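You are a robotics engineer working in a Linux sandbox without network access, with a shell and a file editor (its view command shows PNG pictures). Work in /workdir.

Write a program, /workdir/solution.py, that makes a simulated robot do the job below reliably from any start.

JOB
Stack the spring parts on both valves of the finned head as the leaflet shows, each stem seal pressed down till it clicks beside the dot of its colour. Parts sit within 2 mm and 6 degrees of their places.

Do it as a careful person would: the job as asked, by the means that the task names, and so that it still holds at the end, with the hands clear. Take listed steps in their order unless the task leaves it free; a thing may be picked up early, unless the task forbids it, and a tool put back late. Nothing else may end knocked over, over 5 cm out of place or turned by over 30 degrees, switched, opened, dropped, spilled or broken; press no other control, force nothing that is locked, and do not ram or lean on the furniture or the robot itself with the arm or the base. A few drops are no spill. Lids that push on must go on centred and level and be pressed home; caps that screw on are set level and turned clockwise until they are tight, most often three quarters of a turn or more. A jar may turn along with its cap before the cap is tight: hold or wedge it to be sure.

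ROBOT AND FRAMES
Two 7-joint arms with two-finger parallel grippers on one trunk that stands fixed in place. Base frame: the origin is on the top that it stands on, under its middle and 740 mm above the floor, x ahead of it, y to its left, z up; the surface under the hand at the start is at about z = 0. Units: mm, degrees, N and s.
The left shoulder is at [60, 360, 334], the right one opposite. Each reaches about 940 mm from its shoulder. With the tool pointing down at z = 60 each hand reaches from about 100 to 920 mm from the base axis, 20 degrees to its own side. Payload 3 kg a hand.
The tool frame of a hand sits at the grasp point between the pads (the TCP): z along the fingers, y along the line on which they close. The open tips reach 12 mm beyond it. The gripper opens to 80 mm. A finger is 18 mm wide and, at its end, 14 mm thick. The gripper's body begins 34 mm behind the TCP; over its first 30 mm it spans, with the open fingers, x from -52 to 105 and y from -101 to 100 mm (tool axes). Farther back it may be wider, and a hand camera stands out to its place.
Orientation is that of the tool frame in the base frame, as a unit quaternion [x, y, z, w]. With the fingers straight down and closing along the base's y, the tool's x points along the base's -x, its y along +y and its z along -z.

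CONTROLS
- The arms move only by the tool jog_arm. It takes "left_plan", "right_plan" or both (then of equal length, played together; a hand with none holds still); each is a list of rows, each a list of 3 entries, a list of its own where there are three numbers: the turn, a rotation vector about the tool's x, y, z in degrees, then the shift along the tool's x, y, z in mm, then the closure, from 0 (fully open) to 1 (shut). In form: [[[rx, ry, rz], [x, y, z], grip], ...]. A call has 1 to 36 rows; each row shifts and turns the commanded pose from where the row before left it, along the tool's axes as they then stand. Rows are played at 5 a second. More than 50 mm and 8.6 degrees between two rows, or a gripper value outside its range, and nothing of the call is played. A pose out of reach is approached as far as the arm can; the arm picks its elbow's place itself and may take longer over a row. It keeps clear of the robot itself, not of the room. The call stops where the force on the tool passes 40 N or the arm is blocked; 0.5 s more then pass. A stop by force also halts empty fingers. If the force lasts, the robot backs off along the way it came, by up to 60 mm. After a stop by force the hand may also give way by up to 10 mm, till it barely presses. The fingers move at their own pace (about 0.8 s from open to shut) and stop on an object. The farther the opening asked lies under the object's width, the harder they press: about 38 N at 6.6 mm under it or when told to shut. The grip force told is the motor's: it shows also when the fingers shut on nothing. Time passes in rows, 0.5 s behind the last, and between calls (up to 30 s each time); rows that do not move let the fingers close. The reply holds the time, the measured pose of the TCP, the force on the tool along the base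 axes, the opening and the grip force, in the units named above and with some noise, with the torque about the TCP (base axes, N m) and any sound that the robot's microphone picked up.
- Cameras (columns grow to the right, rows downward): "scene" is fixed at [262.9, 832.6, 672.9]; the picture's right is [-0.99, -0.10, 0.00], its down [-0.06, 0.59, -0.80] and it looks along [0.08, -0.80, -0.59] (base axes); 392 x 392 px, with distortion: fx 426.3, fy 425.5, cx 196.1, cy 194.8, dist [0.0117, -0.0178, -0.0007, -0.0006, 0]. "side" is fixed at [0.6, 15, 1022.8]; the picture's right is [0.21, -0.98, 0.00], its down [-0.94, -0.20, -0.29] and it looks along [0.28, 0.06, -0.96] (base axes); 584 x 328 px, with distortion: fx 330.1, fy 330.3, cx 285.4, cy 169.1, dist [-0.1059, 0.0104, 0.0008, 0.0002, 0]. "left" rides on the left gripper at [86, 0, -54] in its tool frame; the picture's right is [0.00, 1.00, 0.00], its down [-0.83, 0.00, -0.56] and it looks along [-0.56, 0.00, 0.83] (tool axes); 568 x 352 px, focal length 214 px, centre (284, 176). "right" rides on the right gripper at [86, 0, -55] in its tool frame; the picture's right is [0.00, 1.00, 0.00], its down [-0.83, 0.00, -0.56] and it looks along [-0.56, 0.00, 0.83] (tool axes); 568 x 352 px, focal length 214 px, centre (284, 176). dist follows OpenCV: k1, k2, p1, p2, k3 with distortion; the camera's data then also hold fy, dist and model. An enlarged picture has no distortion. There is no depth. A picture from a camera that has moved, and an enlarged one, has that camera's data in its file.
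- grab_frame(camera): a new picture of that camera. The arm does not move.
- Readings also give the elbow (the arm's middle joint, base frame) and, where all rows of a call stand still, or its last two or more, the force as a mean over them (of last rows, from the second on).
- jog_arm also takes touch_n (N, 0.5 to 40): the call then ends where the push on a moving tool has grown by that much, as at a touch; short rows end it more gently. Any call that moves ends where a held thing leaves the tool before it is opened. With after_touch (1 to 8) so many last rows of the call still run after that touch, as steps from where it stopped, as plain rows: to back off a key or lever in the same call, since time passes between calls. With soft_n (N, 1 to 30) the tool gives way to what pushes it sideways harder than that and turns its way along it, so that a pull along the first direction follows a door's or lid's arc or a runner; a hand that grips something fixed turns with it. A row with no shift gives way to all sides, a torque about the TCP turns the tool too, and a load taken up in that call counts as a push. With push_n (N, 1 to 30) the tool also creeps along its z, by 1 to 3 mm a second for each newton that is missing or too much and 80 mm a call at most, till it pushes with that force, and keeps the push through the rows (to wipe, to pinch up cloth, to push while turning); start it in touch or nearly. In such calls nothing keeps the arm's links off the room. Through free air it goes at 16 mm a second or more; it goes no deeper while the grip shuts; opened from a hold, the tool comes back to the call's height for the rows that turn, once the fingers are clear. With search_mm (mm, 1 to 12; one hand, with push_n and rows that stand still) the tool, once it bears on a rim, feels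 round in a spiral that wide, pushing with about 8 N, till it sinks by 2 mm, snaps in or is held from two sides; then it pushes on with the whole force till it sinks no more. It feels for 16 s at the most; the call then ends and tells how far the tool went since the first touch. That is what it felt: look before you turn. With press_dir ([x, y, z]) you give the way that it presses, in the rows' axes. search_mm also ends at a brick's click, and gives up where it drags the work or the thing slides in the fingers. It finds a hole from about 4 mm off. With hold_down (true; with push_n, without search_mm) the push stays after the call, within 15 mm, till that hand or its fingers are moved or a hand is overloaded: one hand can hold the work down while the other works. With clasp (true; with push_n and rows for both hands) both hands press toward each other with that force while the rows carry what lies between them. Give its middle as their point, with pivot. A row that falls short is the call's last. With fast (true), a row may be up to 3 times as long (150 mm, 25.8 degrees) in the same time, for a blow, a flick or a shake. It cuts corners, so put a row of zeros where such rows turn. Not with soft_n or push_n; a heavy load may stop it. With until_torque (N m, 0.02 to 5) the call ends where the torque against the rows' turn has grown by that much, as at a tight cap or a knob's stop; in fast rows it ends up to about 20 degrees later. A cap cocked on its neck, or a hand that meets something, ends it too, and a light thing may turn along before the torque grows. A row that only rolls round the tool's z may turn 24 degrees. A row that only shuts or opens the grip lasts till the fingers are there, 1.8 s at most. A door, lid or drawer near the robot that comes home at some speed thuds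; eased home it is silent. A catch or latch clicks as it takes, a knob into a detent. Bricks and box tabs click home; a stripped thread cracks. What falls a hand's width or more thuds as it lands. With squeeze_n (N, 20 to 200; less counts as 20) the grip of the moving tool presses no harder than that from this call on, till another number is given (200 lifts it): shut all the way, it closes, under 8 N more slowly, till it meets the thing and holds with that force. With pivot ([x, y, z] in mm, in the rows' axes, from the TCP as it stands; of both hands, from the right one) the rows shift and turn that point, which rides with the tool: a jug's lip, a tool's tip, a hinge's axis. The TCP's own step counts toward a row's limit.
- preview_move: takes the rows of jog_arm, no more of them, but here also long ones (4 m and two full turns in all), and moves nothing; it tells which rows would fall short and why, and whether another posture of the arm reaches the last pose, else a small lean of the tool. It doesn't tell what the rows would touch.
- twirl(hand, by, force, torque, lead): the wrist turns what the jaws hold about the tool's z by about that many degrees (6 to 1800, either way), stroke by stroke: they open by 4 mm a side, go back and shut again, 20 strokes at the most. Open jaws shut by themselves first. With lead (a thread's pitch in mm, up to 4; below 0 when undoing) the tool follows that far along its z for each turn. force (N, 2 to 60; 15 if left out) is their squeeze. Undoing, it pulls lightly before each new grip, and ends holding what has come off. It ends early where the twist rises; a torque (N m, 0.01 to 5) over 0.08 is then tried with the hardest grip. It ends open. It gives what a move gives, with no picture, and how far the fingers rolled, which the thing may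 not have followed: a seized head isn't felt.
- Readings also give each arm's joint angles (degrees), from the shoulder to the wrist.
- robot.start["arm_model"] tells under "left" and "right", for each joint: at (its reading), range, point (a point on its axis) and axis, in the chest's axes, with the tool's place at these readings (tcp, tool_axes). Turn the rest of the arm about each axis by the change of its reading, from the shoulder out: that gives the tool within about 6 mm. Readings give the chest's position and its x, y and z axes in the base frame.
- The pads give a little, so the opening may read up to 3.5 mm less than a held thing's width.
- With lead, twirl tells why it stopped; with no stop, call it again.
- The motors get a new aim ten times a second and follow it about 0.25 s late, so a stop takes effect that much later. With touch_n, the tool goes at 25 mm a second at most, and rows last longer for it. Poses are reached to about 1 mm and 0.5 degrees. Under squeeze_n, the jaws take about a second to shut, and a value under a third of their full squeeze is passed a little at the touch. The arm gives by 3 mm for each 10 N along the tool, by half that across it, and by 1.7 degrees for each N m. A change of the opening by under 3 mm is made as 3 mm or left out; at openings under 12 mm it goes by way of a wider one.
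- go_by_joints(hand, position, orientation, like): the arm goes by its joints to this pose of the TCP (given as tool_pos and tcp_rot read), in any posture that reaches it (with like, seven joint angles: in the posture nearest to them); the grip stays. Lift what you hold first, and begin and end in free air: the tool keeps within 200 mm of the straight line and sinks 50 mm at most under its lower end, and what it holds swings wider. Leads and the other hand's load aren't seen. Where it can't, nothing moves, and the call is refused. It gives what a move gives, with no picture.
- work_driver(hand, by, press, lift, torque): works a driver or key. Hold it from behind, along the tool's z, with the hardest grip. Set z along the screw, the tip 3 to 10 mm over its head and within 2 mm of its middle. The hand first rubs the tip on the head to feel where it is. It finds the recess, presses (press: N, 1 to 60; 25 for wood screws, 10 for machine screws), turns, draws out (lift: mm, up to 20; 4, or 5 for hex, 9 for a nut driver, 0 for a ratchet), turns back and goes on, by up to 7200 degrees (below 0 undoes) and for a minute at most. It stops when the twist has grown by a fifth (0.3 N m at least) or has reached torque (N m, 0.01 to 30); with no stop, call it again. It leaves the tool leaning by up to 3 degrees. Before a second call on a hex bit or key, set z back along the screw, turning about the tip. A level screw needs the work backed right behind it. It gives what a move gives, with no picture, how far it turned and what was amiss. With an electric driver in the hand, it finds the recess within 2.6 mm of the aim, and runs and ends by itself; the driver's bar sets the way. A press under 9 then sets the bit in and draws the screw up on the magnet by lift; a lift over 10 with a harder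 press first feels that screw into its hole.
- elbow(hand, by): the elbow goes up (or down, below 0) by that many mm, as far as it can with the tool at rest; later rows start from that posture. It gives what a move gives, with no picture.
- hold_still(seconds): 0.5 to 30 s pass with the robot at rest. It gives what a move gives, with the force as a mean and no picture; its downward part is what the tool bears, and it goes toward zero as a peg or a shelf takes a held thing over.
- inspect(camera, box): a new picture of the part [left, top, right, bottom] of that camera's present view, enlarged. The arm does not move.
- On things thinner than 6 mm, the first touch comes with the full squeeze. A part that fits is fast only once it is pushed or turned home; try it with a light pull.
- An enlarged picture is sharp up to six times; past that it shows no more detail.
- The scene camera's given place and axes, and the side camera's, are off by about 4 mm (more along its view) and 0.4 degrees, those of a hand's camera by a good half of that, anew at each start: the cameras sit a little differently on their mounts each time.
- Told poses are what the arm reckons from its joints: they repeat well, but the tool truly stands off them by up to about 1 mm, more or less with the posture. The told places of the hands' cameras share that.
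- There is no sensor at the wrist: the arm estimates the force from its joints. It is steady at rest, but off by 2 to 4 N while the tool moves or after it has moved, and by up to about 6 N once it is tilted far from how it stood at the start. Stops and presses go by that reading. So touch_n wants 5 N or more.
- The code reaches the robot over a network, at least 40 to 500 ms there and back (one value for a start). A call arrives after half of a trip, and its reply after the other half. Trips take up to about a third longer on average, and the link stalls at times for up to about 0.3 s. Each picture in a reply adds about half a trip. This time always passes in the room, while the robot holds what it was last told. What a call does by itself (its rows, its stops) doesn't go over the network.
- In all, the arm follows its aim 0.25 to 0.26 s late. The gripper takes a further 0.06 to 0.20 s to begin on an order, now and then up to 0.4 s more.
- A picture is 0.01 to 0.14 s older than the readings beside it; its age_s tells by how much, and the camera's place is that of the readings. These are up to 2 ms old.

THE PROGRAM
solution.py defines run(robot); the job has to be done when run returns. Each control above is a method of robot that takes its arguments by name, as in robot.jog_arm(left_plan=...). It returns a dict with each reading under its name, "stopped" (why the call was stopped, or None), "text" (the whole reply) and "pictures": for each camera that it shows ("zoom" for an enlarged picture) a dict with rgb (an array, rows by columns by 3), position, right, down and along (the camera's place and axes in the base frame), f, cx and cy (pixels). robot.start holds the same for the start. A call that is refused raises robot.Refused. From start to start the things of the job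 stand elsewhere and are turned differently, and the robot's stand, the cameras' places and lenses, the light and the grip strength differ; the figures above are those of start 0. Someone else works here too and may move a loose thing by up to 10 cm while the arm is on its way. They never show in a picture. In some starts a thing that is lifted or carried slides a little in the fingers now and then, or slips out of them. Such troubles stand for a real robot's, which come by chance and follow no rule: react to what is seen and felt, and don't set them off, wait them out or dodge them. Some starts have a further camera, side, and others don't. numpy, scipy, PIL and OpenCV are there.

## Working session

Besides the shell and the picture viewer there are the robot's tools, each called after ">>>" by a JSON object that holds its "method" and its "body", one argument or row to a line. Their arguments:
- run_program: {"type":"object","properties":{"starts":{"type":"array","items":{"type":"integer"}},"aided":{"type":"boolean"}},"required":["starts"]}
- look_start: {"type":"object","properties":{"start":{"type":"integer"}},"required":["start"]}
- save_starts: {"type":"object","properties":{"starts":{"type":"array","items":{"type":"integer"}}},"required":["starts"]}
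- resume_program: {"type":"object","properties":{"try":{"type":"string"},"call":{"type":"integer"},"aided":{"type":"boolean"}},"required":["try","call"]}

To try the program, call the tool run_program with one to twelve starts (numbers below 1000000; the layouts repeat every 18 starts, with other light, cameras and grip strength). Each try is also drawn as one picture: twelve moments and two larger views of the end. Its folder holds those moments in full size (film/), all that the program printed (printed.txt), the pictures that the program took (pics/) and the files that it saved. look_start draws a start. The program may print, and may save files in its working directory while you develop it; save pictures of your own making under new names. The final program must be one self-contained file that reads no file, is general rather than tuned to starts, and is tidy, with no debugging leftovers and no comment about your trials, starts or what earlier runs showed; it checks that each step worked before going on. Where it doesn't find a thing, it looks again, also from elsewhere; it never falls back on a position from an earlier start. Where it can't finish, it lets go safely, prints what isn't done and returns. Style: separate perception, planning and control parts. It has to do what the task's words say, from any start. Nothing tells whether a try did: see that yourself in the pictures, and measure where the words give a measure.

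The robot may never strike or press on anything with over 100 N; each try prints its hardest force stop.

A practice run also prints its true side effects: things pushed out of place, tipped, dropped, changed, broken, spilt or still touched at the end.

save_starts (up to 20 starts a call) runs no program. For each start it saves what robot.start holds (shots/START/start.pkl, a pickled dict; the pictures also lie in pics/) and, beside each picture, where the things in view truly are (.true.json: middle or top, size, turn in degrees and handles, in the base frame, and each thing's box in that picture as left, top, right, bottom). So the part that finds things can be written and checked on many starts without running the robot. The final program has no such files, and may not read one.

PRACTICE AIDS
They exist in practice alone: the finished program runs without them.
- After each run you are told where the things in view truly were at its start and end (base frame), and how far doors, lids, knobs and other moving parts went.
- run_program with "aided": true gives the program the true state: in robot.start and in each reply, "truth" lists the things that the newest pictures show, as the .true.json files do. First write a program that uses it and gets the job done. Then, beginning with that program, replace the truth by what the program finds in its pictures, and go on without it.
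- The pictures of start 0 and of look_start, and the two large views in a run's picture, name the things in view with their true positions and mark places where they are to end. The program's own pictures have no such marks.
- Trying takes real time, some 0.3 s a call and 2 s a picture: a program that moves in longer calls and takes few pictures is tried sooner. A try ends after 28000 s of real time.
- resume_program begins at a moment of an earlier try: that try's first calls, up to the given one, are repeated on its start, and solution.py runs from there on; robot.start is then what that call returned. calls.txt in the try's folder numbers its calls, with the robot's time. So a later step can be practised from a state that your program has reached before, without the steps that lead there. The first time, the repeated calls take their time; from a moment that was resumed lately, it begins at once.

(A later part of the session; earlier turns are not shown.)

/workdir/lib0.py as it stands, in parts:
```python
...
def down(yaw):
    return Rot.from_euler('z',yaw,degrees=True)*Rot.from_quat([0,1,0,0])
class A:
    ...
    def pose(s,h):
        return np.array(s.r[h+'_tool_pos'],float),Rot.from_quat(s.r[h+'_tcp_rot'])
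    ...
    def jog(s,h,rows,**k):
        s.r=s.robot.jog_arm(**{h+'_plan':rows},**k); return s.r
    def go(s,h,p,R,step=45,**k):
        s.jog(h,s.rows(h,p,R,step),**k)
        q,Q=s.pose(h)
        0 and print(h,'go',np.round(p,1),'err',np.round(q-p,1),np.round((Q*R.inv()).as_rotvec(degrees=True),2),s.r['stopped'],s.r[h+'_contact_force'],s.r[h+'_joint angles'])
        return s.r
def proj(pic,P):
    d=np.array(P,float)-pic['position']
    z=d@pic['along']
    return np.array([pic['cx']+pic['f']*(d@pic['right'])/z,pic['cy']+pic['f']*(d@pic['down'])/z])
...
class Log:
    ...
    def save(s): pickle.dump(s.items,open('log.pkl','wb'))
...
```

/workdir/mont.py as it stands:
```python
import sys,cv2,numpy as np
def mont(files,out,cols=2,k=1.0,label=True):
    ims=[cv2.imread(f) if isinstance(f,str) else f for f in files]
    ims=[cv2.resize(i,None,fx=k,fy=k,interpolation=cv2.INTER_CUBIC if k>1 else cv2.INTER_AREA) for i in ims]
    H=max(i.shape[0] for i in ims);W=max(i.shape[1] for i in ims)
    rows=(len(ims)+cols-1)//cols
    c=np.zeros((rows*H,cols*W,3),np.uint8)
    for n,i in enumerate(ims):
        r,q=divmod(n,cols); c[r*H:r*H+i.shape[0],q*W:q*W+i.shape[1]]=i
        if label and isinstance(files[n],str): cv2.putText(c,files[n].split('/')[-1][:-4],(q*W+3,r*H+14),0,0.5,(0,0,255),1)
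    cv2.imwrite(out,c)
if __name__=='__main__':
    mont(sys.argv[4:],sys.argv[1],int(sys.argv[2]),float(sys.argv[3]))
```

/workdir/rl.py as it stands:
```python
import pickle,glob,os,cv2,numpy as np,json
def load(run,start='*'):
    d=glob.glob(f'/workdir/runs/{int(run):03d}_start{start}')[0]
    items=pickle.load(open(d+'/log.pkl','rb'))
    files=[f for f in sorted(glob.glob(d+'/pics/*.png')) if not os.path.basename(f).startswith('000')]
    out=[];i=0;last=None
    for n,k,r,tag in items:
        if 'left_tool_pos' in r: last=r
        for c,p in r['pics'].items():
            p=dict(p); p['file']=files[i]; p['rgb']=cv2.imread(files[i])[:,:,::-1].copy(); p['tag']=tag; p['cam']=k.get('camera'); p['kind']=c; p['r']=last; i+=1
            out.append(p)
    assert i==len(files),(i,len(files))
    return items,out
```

View /workdir/v/a.png

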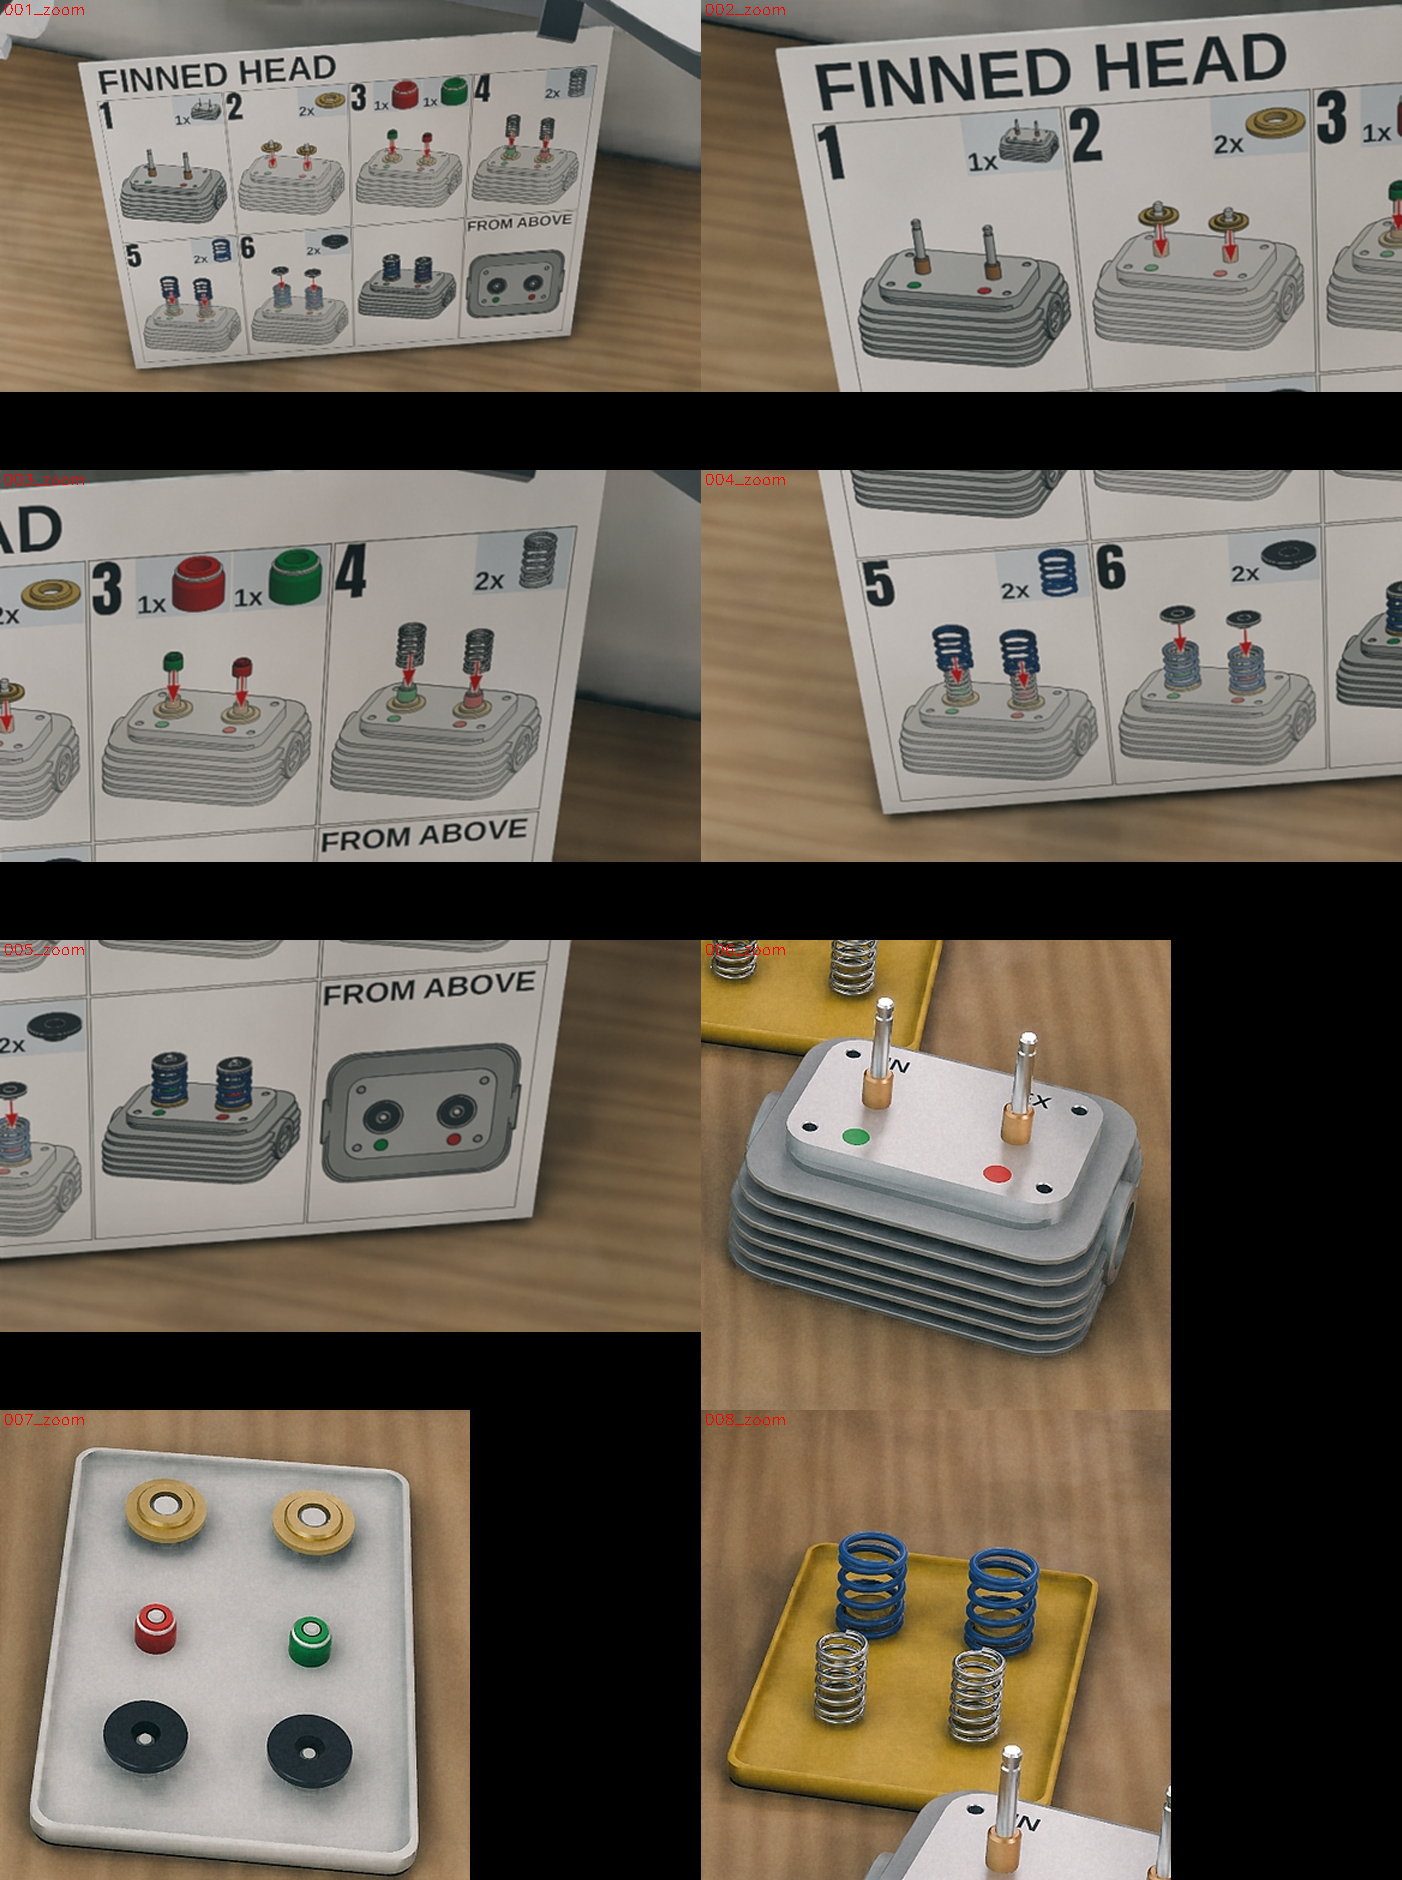

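```bash
cd /workdir; echo $PYTHONPATH; cat > t_a.py <<E
from rl import *
from mont import mont
it,P=load(7)
for i,p in enumerate(P): print(i,p['tag'],p['kind'],p['f'],np.round(p['position']),p['file'][-14:])
Z=[p['file'] for p in P if p['kind']=='zoom']
mont(Z[6:],'v/a.png',3,1.0)
E
python3 t_a.py; cat t_ba2.py; python3 -c "
import numpy as np
print(np.load('cal8_left.npy'),np.load('cal8_right.npy'))"
```

```text
0 head0 right 214.2 [198.  -3. 190.] /009_right.png
1 head0 zoom 364.1 [198.  -3. 190.] s/010_zoom.png
2 head0 zoom 856.9 [198.  -3. 190.] s/011_zoom.png
3 head0 zoom 856.9 [198.  -3. 190.] s/012_zoom.png
4 head50 right 214.2 [228. -70. 190.] /015_right.png
5 head50 zoom 364.1 [228. -70. 190.] s/016_zoom.png
6 head50 zoom 856.9 [228. -70. 190.] s/017_zoom.png
7 head50 zoom 856.9 [228. -70. 190.] s/018_zoom.png
8 head100 right 214.2 [298. -88. 190.] /020_right.png
9 head100 zoom 364.2 [298. -88. 190.] s/021_zoom.png
10 head100 zoom 856.9 [298. -88. 190.] s/022_zoom.png
11 head100 zoom 856.9 [298. -88. 190.] s/023_zoom.png
12 head150 right 214.2 [357. -47. 190.] /026_right.png
13 head150 zoom 364.1 [357. -47. 190.] s/027_zoom.png
14 head150 zoom 856.9 [357. -47. 190.] s/028_zoom.png
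15 head150 zoom 856.9 [357. -47. 190.] s/029_zoom.png
16 head200 right 214.2 [364.  26. 190.] /031_right.png
17 head200 zoom 364.2 [364.  26. 190.] s/032_zoom.png
18 head200 zoom 856.9 [364.  26. 190.] s/033_zoom.png
19 head200 zoom 856.9 [364.  26. 190.] s/034_zoom.png
20 headtop right 214.2 [283.  -3. 255.] /038_right.png
21 headtop zoom 535.6 [284.  -3. 255.] s/039_zoom.png
22 seattop right 214.2 [267. 155. 131.] /043_right.png
23 seattop zoom 1284.9 [267. 155. 131.] s/044_zoom.png
24 seatobl right 214.2 [186. 153.  92.] /046_right.png
25 seatobl zoom 1284.6 [187. 153.  92.] s/047_zoom.png
26 sealtop right 214.2 [266. 210. 128.] /052_right.png
27 sealtop zoom 1284.6 [266. 210. 128.] s/053_zoom.png
28 sealobl right 214.2 [186. 208.  90.] /055_right.png
29 sealobl zoom 1284.9 [186. 208.  90.] s/056_zoom.png
30 rettop right 214.2 [265. 265. 132.] /061_right.png
31 rettop zoom 1284.9 [265. 265. 132.] s/062_zoom.png
32 retobl right 214.2 [187. 263.  94.] /064_right.png
33 retobl zoom 1284.9 [187. 263.  94.] s/065_zoom.png
34 innertop left 214.2 [ 315. -224.  169.] s/075_left.png
35 innertop zoom 1284.6 [ 315. -224.  168.] s/076_zoom.png
36 innerobl left 214.2 [ 230. -229.  117.] s/079_left.png
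37 innerobl zoom 856.9 [ 230. -229.  117.] s/080_zoom.png
38 outertop left 214.2 [ 310. -294.  170.] s/085_left.png
39 outertop zoom 1284.6 [ 310. -293.  170.] s/086_zoom.png
40 outerobl left 214.2 [ 227. -298.  119.] s/090_left.png
41 outerobl zoom 856.9 [ 227. -298.  119.] s/091_zoom.png
from geo import *
import rl,sys,mont
def calib(Z,sig=.1):
    obs=[]
    for p in Z:
        im=p['rgb'].astype(np.float32); r,g,b=im[...,0],im[...,1],im[...,2]
        p['rg']=cv2.GaussianBlur(r-g,(0,0),.8)
        for j,mask in enumerate(((r-g>50)&(abs(g-b)<25),(g-r>30))):
            n,lab,st,ce=cv2.connectedComponentsWithStats(mask.astype(np.uint8))
            for i in range(1,n):
                if st[i,4]<200: continue
                pts=np.argwhere(lab==i)[:,::-1]; W=back(p,np.zeros(6),pts,58)[:,:2]
                ev=np.sqrt(np.linalg.eigvalsh(np.cov(W.T)))*2
                if ev[0]>0.93*ev[1] and 4.5<ev[0]<6: obs.append((p,j,ce[i],W.mean(0),ev))
    D=[np.mean([o[3] for o in obs if o[1]==j],0) for j in (0,1)]
    u=D[0]-D[1]
    def dot(x,j): return np.r_[x[6:8],58.1]+Rz(x[8])@[29-58*j,0,0]
    def res(x): return np.r_[np.concatenate([(project(o[0],x[:6],dot(x,o[1]))-o[2])*130/o[0]['f']/sig for o in obs]),x[:3]/2.5,x[3:6]/.25]
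    s=least_squares(res,np.r_[np.zeros(6),(D[0]+D[1])/2,np.degrees(np.arctan2(u[1],u[0]))])
    return s.x,len(obs),np.sqrt((s.fun[:-6]**2).mean())*sig,np.sqrt(np.diag(np.linalg.inv(s.jac.T@s.jac)))
def toolR(p,h):
    a=np.arctan2(.5634,.8262); C=np.array([[0,1,0],[-np.cos(a),0,-np.sin(a)],[-np.sin(a),0,np.cos(a)]]).T
    return camR(p)@C.T
if __name__=='__main__':
  ims=[]
  for s in (3,6,9,13,15):
    it,P=rl.load(9,s)
    for h in ('right','left'):
        Z=[p for p in P if p['kind']=='zoom' and p['cam']==h and p['tag'][len(h)].isdigit()]
        try: x,n,rms,sd=calib(Z)
        except Exception as e: print(s,h,'fail'); continue
        out=[]
        for p in [p for p in P if p['tag']==h+'finger0']:
            R=toolR(p,h); t=np.array(p['r'][h+'_tool_pos']); nom=R.T@(p['position']-t)
            # front-face ortho at x=9
            sg=-1 if p['cx']>284 else 1
            Y,Zz=np.meshgrid(np.arange(35,65,.1)*sg,np.arange(18,-12,-.1))
            W=t+np.stack([0*Y+9,Y,Zz],-1)@R.T
            im=sample(p['rgb'],project(p,x[:6],W)); g=im.astype(float).mean(2)
            col=g[:,100:130].mean(1); d=col[4:]-col[:-4]; zt=18-.1*(d[:100].argmin()+2)
            row=g[120:160].mean(0); d=row[4:]-row[:-4]; yt=35+.1*(d[100:].argmax()+102)
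            out+=[zt,yt]
            if h=='right' and s in(3,6,9):
                im=im[:,:,::-1].copy()
                for k in range(0,300,50): cv2.line(im,(k,0),(k,299),(0,255,255)); cv2.line(im,(0,k+30),(299,k+30),(0,255,255))
                ims.append(im)
        print(s,h,n,round(rms,3),np.round(x[:6],2),np.round(sd[:6],2),np.round(nom,1),np.round(out,1))
  mont.mont(ims,'v/a.png',6,1)
[-2.94673117e+00  1.08910116e+00  5.12640308e-01  1.02864387e-01
 -1.60817863e-02  5.68357644e-02  2.76024028e+02  9.29378026e+00
  3.27133918e+02  3.72359933e+01  5.90807269e+01  5.37810787e+00] [ 8.38953806e-01  3.56229843e+00 -4.29449045e+00 -2.99130916e-01
 -1.80364188e-01 -9.77387570e-02  2.76307113e+02  9.41951166e+00
  3.27255643e+02  3.70049565e+01  6.19902960e+01  5.26366818e+00]
```

View /workdir/v/a.png

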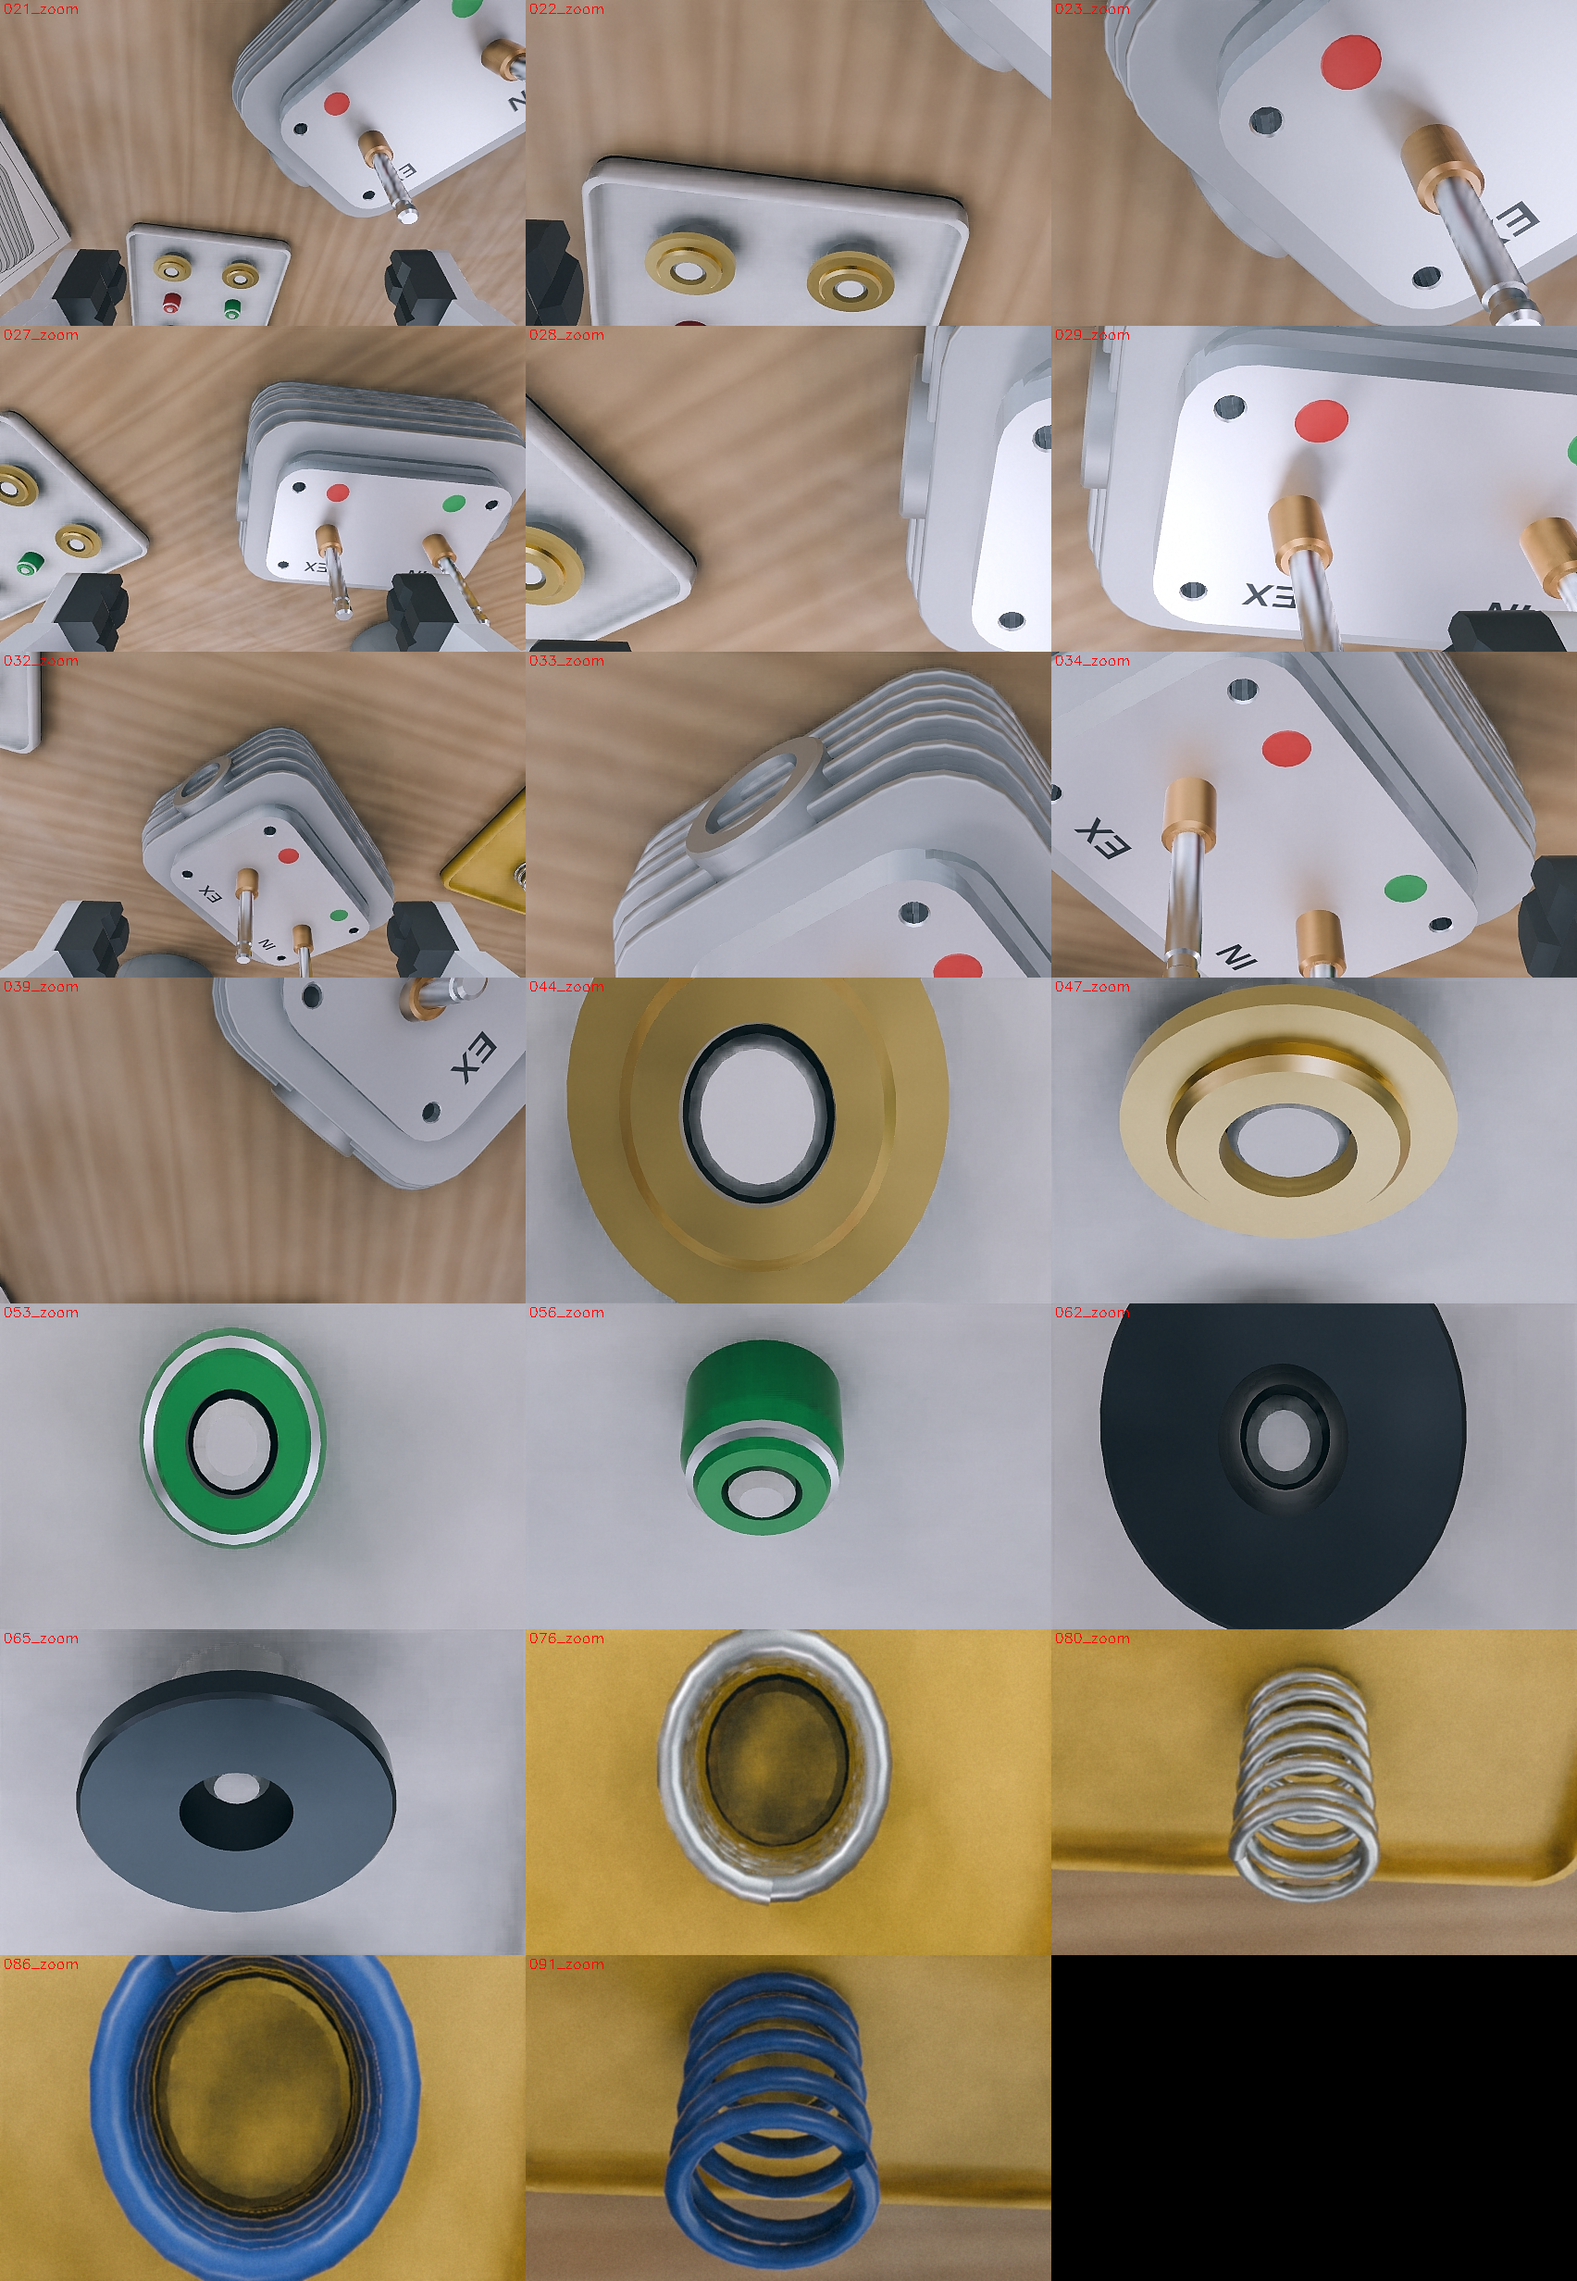

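```bash
cd /workdir; cat > t_p.py <<'E'
def run(robot0):
    robot=Log(robot0); f=open('res.txt','w')
    try: body(robot,f)
    finally: robot.save(); f.close()
def body(robot,f):
    a=A(robot)
    def say(h,t):
        r=a.r; print(t,r['time'],r[h+'_tool_pos'],'F',r[h+'_contact_force'],'w',r[h+'_grip_width'],r[h+'_gripper_force'],r['stopped'],{k:v for k,v in r.items() if 'sound' in k or 'heard' in k},file=f,flush=True)
    for h in ('left','right'):
        p,R=a.pose(h); a.go(h,[p[0],p[1],400],R)
    a.go('left',[480,400,500],down(0))
    def grip(h,w,**k):
        a.grip[h]=1-w/80; a.jog(h,[[[0,0,0],[0,0,0],a.grip[h]]],**k)
    def look(h,tag,k=4,scene=True):
        p,R=a.pose(h); robot.tag=tag
        w,hh=284/k,176/k
        robot.inspect(camera=h,box=[284-w,262-hh,284+w,262+hh])
        if scene:
            sp=robot.start['pictures']['scene']; u,v=proj(sp,p-[0,0,5]); robot.inspect(camera='scene',box=[u-32,v-32,u+32,v+32])
    def settle(h,P,R):
        a.go(h,P,R); a.r=robot.hold_still(seconds=.8); a.go(h,P,R)
    RED=np.array([288.5,-13.5]); GRN=np.array([339.6,14.25])
    h='right'
    def pick(h,P,z,yaw,w,tag,**k):
        grip(h,w+14)
        a.go(h,[*P,170],down(yaw)); settle(h,[*P,z+30],down(yaw))
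        a.go(h,[*P,z],down(yaw),touch_n=8); say(h,tag+' down')
        look(h,tag+'open',scene=False)
        grip(h,0,**k); say(h,tag+' shut'); print(a.r['text'],file=f)
        look(h,tag+'shut',scene=False)
        a.go(h,[*P,z+20],down(yaw),step=5); say(h,tag+' lift')
        a.go(h,[*P,170],down(yaw)); say(h,tag+' up')
    pick(h,(272,155),20,45,31,'seat',squeeze_n=25)
    a.go(h,[*RED,170],down(0)); settle(h,[*RED,122],down(0)); say(h,'hover'); look(h,'seathover',3)
    for z in (110,90,82,78,76,74,72,70,68):
        a.go(h,[*RED,z],down(0),touch_n=7); say(h,'z%d'%z)
        if a.r['stopped']: print(a.r['text'],file=f); break
    look(h,'seatlow',3)
    grip(h,40); say(h,'open'); print(a.r['text'],file=f)
    a.go(h,[*RED,130],down(0)); look(h,'seatdone',2)
    a.go(h,[*RED,170],down(0))
    pick(h,(328,210),18,45,15,'seal',squeeze_n=25)
    a.go(h,[*RED,170],down(0)); settle(h,[*RED,126],down(0)); say(h,'hover'); look(h,'sealhover',3)
    for z in (115,105,92,86,83,80,78,76,74):
        a.go(h,[*RED,z],down(0),touch_n=7); say(h,'z%d'%z)
        if a.r['stopped']: print(a.r['text'],file=f); break
    look(h,'seallow',3)
    a.jog(h,[[[0,0,0],[0,0,0],a.grip[h]]]*10,push_n=25); say(h,'push'); print(a.r['text'],file=f)
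    look(h,'sealpushed',3)
    grip(h,28); say(h,'open'); print(a.r['text'],file=f)
    a.go(h,[*RED,130],down(0)); look(h,'sealdone',2)
E
cat lib0.py t_p.py > solution.py
```

```text
(no output)
```

>>> {"method": "run_program", "body": {
  "starts": [2]
}}

```text
start 2: the program ran to its end; ended at 67 s after 60 calls; force stops 0; side effects: none; picture: runs/011_start2/film.png
truly, at the start (base frame, mm): finned head middle [314.0, 0.0, 54.0], turned -151.0 degrees; spring seat middle [272.0, 155.0, 16.0], turned -90.0 degrees; inner spring middle [270.0, -237.0, 23.0], turned -80.0 degrees; outer spring middle [282.0, -306.0, 25.0], turned -80.0 degrees; spring retainer middle [272.0, 265.0, 16.0], turned -90.0 degrees; spring seat middle [328.0, 155.0, 16.0], turned -90.0 degrees; inner spring middle [325.0, -227.0, 23.0], turned -80.0 degrees; outer spring middle [337.0, -296.0, 25.0], turned -80.0 degrees; spring retainer middle [328.0, 265.0, 16.0], turned -90.0 degrees; green stem seal middle [272.0, 210.0, 11.0], turned -90.0 degrees; red stem seal middle [328.0, 210.0, 11.0], turned -90.0 degrees; spring leaflet middle [548.0, -49.0, 133.0], turned -88.0 degrees; spring tray middle [304.0, -267.0, 8.0], turned -80.0 degrees; seal tray middle [300.0, 210.0, 9.0], turned -90.0 degrees
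truly, at the end (base frame, mm): finned head middle [314.0, 0.0, 54.0], turned -151.0 degrees; spring seat middle [288.0, -14.0, 61.0], turned -135.0 degrees; inner spring middle [270.0, -237.0, 23.0], turned -80.0 degrees; outer spring middle [282.0, -306.0, 25.0], turned -80.0 degrees; spring retainer middle [272.0, 265.0, 16.0], turned -90.0 degrees; spring seat middle [328.0, 155.0, 16.0], turned -90.0 degrees; inner spring middle [325.0, -227.0, 23.0], turned -80.0 degrees; outer spring middle [337.0, -296.0, 25.0], turned -80.0 degrees; spring retainer middle [328.0, 265.0, 16.0], turned -90.0 degrees; green stem seal middle [272.0, 210.0, 11.0], turned -90.0 degrees; red stem seal middle [288.0, -14.0, 71.0], turned -134.0 degrees; seal tray middle [300.0, 210.0, 9.0], turned -90.0 degrees; spring leaflet middle [548.0, -49.0, 133.0], turned -88.0 degrees; spring tray middle [304.0, -267.0, 8.0], turned -80.0 degrees
```

```bash
cd /workdir; cat runs/011_start2/res.txt; python3 mont.py v/a.png 4 0.75 runs/011_start2/pics/*zoom.png
```

```text
seat down 15.4 [271.6, 155.4, 20.2] F [0.3, 1.7, 1.6] w 45.0 0.0 None {}
seat shut 17.3 [271.9, 155.2, 20.4] F [-0.1, 1.4, 1.4] w 29.5 24.1 None {}
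time: 17.3
left_tool_pos: [480.1, 399.5, 500.1]
left_tcp_rot: [0.001, 1.0, 0.0, 0.0]
left_contact_force: [0.4, -0.1, -0.7]
left_mean force: [0.42, -0.18, -0.67]
left_ft_torque: [-0.07, -0.01, 0.04]
left_grip_width: 80.0
left_gripper_force: 0.1
left_joint angles: [-4.2, -24.4, -0.9, 119.0, -0.4, 85.4, -5.1]
left_elbow: [5.1, 356.9, 656.0]
right_tool_pos: [271.9, 155.2, 20.4]
right_tcp_rot: [-0.382, 0.924, 0.003, 0.0]
right_contact_force: [-0.1, 1.4, 1.4]
right_mean force: [-0.11, 1.54, 1.53]
right_ft_torque: [-0.02, 0.03, 0.09]
right_grip_width: 29.5
right_gripper_force: 24.1
right_joint angles: [48.8, 35.7, 16.6, 122.6, -23.1, 24.4, 38.8]
right_elbow: [206.0, -157.0, 543.8]
right joints allow a turn about the tool's z of: [130.0, -270.0]
chest position: [0.0, -0.2, 334.2]
chest axes: [[1.0, 0.0, 0.0], [0.0, 1.0, 0.0], [0.0, 0.0, 1.0]]
seat lift 19.1 [271.6, 154.9, 39.9] F [1.4, 0.3, 0.4] w 29.5 23.8 None {}
seat up 20.4 [272.1, 155.0, 169.7] F [0.3, 1.4, 0.9] w 29.5 23.8 None {}
hover 26.1 [288.8, -13.8, 121.6] F [1.2, 0.4, 0.0] w 29.5 24.3 None {}
z110 27.9 [287.6, -13.9, 110.2] F [0.5, -0.5, 0.8] w 29.5 24.0 None {}
z90 29.4 [288.8, -12.7, 90.2] F [1.3, -0.1, 0.8] w 29.5 23.7 None {}
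z82 30.4 [288.8, -13.8, 81.8] F [0.6, 0.4, 0.2] w 29.5 24.1 None {}
z78 31.4 [289.0, -13.8, 78.5] F [1.5, 0.4, 0.9] w 29.5 23.6 None {}
z76 32.6 [288.5, -13.5, 77.0] F [1.1, 0.4, 0.8] w 29.5 23.4 stopped in row 1 (right hand): the force on the tool changed by as much as was asked; the commanded pose now lies on the row's line, as far along as the tool got {}
time: 32.6
left_tool_pos: [480.1, 399.7, 499.9]
left_tcp_rot: [0.001, 1.0, 0.0, 0.0]
left_contact_force: [1.2, -0.2, -1.5]
left_ft_torque: [-0.11, 0.03, 0.02]
left_grip_width: 80.0
left_gripper_force: 0.0
left_joint angles: [-4.2, -24.4, -0.9, 119.0, -0.4, 85.4, -5.1]
left_elbow: [4.9, 356.9, 655.9]
right_tool_pos: [288.5, -13.5, 77.0]
right_tcp_rot: [0.0, 1.0, -0.002, 0.001]
right_contact_force: [1.1, 0.4, 0.8]
right_ft_torque: [-0.05, 0.03, -0.01]
right_grip_width: 29.5
right_gripper_force: 23.4
right_joint angles: [36.8, 11.4, 17.3, 152.6, -12.2, 17.0, 65.5]
right_elbow: [157.1, -257.1, 628.1]
right joints allow a turn about the tool's z of: [60.0, -310.0]
chest position: [0.0, -0.2, 334.2]
chest axes: [[1.0, 0.0, 0.0], [0.0, 1.0, 0.0], [0.0, 0.0, 1.0]]
stopped in row 1 (right hand): the force on the tool changed by as much as was asked; the commanded pose now lies on the row's line, as far along as the tool got
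open 34.3 [288.5, -13.5, 77.0] F [1.1, 0.4, 0.9] w 40.6 0.1 None {}
time: 34.3
left_tool_pos: [480.1, 399.7, 499.9]
left_tcp_rot: [0.001, 1.0, 0.0, 0.0]
left_contact_force: [1.1, -0.6, -1.6]
left_mean force: [1.31, -0.36, -1.4]
left_ft_torque: [-0.07, 0.03, 0.0]
left_grip_width: 80.0
left_gripper_force: 0.1
left_joint angles: [-4.2, -24.4, -0.9, 119.0, -0.4, 85.4, -5.1]
left_elbow: [4.9, 356.9, 655.9]
right_tool_pos: [288.5, -13.5, 77.0]
right_tcp_rot: [0.0, 1.0, -0.002, 0.001]
right_contact_force: [1.1, 0.4, 0.9]
right_mean force: [1.07, 0.4, 0.85]
right_ft_torque: [-0.06, 0.01, -0.02]
right_grip_width: 40.6
right_gripper_force: 0.1
right_joint angles: [36.8, 11.4, 17.3, 152.6, -12.2, 17.0, 65.5]
right_elbow: [157.1, -257.1, 628.1]
right joints allow a turn about the tool's z of: [60.0, -310.0]
chest position: [0.0, -0.2, 334.2]
chest axes: [[1.0, 0.0, 0.0], [0.0, 1.0, 0.0], [0.0, 0.0, 1.0]]
seal down 46.2 [327.9, 209.6, 17.6] F [1.8, 0.3, 2.6] w 29.4 0.1 None {}
seal shut 48.0 [328.0, 209.6, 18.1] F [1.8, 0.8, 2.6] w 13.4 30.3 None {}
time: 48.0
left_tool_pos: [480.1, 399.6, 499.9]
left_tcp_rot: [0.001, 1.0, 0.0, 0.0]
left_contact_force: [0.3, 0.1, -0.1]
left_mean force: [0.23, -0.25, -0.09]
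left_ft_torque: [-0.17, -0.02, 0.01]
left_grip_width: 80.0
left_gripper_force: 0.1
left_joint angles: [-4.2, -24.4, -0.9, 119.0, -0.4, 85.4, -5.1]
left_elbow: [4.9, 356.9, 655.7]
right_tool_pos: [328.0, 209.6, 18.1]
right_tcp_rot: [-0.382, 0.924, 0.0, 0.002]
right_contact_force: [1.8, 0.8, 2.6]
right_mean force: [1.81, 0.55, 2.68]
right_ft_torque: [-0.01, 0.16, 0.07]
right_grip_width: 13.4
right_gripper_force: 30.3
right_joint angles: [46.7, 44.4, 18.1, 106.0, -23.9, 33.1, 35.3]
right_elbow: [231.1, -141.0, 504.8]
right joints allow a turn about the tool's z of: [130.0, -260.0]
chest position: [0.0, -0.2, 334.2]
chest axes: [[1.0, 0.0, 0.0], [0.0, 1.0, 0.0], [0.0, 0.0, 1.0]]
seal lift 49.9 [328.3, 210.4, 37.9] F [0.9, 1.1, 0.7] w 14.4 31.6 None {}
seal up 51.2 [327.6, 209.8, 169.4] F [0.5, 0.1, 0.9] w 14.4 32.2 None {}
hover 56.5 [288.8, -13.2, 126.3] F [0.9, 0.7, 0.7] w 14.2 32.2 None {}
z115 58.4 [288.2, -14.3, 114.0] F [1.6, 1.1, 0.3] w 14.2 32.0 None {}
z105 59.6 [288.4, -13.7, 112.4] F [1.5, 1.1, 0.0] w 14.2 31.9 stopped in row 1 (right hand): the force on the tool changed by as much as was asked; the commanded pose now lies on the row's line, as far along as the tool got {}
time: 59.6
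left_tool_pos: [480.1, 399.6, 499.9]
left_tcp_rot: [0.001, 1.0, 0.0, 0.0]
left_contact_force: [1.4, 0.0, -0.5]
left_ft_torque: [-0.14, 0.07, 0.0]
left_grip_width: 80.0
left_gripper_force: 0.1
left_joint angles: [-4.2, -24.4, -0.9, 119.0, -0.4, 85.4, -5.1]
left_elbow: [5.0, 357.0, 656.0]
right_tool_pos: [288.4, -13.7, 112.4]
right_tcp_rot: [-0.002, 1.0, 0.001, 0.0]
right_contact_force: [1.5, 1.1, 0.0]
right_ft_torque: [-0.09, 0.1, 0.09]
right_grip_width: 14.2
right_gripper_force: 31.9
right_joint angles: [33.4, 4.4, 22.4, 153.6, -4.2, 22.3, 59.4]
right_elbow: [127.0, -279.0, 642.9]
right joints allow a turn about the tool's z of: [60.0, -310.0]
chest position: [0.0, -0.2, 334.2]
chest axes: [[1.0, 0.0, 0.0], [0.0, 1.0, 0.0], [0.0, 0.0, 1.0]]
stopped in row 1 (right hand): the force on the tool changed by as much as was asked; the commanded pose now lies on the row's line, as far along as the tool got
push 63.0 [288.3, -13.6, 78.5] F [-6.4, -2.5, 21.1] w 14.2 31.8 None {'heard': 'snap'}
time: 63.0
left_tool_pos: [480.0, 399.7, 500.0]
left_tcp_rot: [0.001, 1.0, 0.0, 0.0]
left_contact_force: [1.9, 0.3, -0.2]
left_mean force: [1.61, 0.18, -0.28]
left_ft_torque: [-0.17, 0.09, 0.02]
left_grip_width: 80.0
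left_gripper_force: 0.1
left_joint angles: [-4.2, -24.4, -0.9, 119.0, -0.4, 85.4, -5.1]
left_elbow: [5.0, 357.0, 656.0]
right_tool_pos: [288.3, -13.6, 78.5]
right_tcp_rot: [-0.002, 1.0, 0.001, 0.001]
right_contact_force: [-6.4, -2.5, 21.1]
right_mean force: [-2.19, 0.37, 9.17]
right_ft_torque: [0.05, 0.1, 0.1]
right_grip_width: 14.2
right_gripper_force: 31.8
right_joint angles: [35.2, 11.1, 18.9, 152.9, -12.3, 16.8, 65.2]
right_elbow: [157.0, -258.8, 629.1]
right joints allow a turn about the tool's z of: [110.0, -310.0]
chest position: [-0.1, -0.2, 334.2]
chest axes: [[1.0, 0.0, 0.0002], [0.0, 1.0, 0.0], [-0.0002, 0.0, 1.0]]
heard: snap
open 65.2 [288.3, -13.7, 78.4] F [0.8, 0.2, 0.5] w 28.2 0.2 None {}
time: 65.2
left_tool_pos: [480.1, 399.6, 499.9]
left_tcp_rot: [0.001, 1.0, 0.0, 0.0]
left_contact_force: [1.3, 0.6, -0.1]
left_mean force: [1.51, 0.61, -0.13]
left_ft_torque: [-0.21, 0.04, 0.0]
left_grip_width: 80.0
left_gripper_force: 0.2
left_joint angles: [-4.2, -24.4, -0.9, 119.0, -0.4, 85.4, -5.1]
left_elbow: [5.0, 357.0, 656.0]
right_tool_pos: [288.3, -13.7, 78.4]
right_tcp_rot: [-0.002, 1.0, 0.001, 0.0]
right_contact_force: [0.8, 0.2, 0.5]
right_mean force: [0.59, 0.49, 0.76]
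right_ft_torque: [0.04, 0.09, 0.05]
right_grip_width: 28.2
right_gripper_force: 0.2
right_joint angles: [35.2, 11.1, 18.9, 152.9, -12.1, 16.9, 65.2]
right_elbow: [157.0, -258.8, 629.1]
right joints allow a turn about the tool's z of: [60.0, -310.0]
chest position: [0.0, -0.2, 334.2]
chest axes: [[1.0, 0.0, 0.0], [0.0, 1.0, 0.0], [0.0, 0.0, 1.0]]
```

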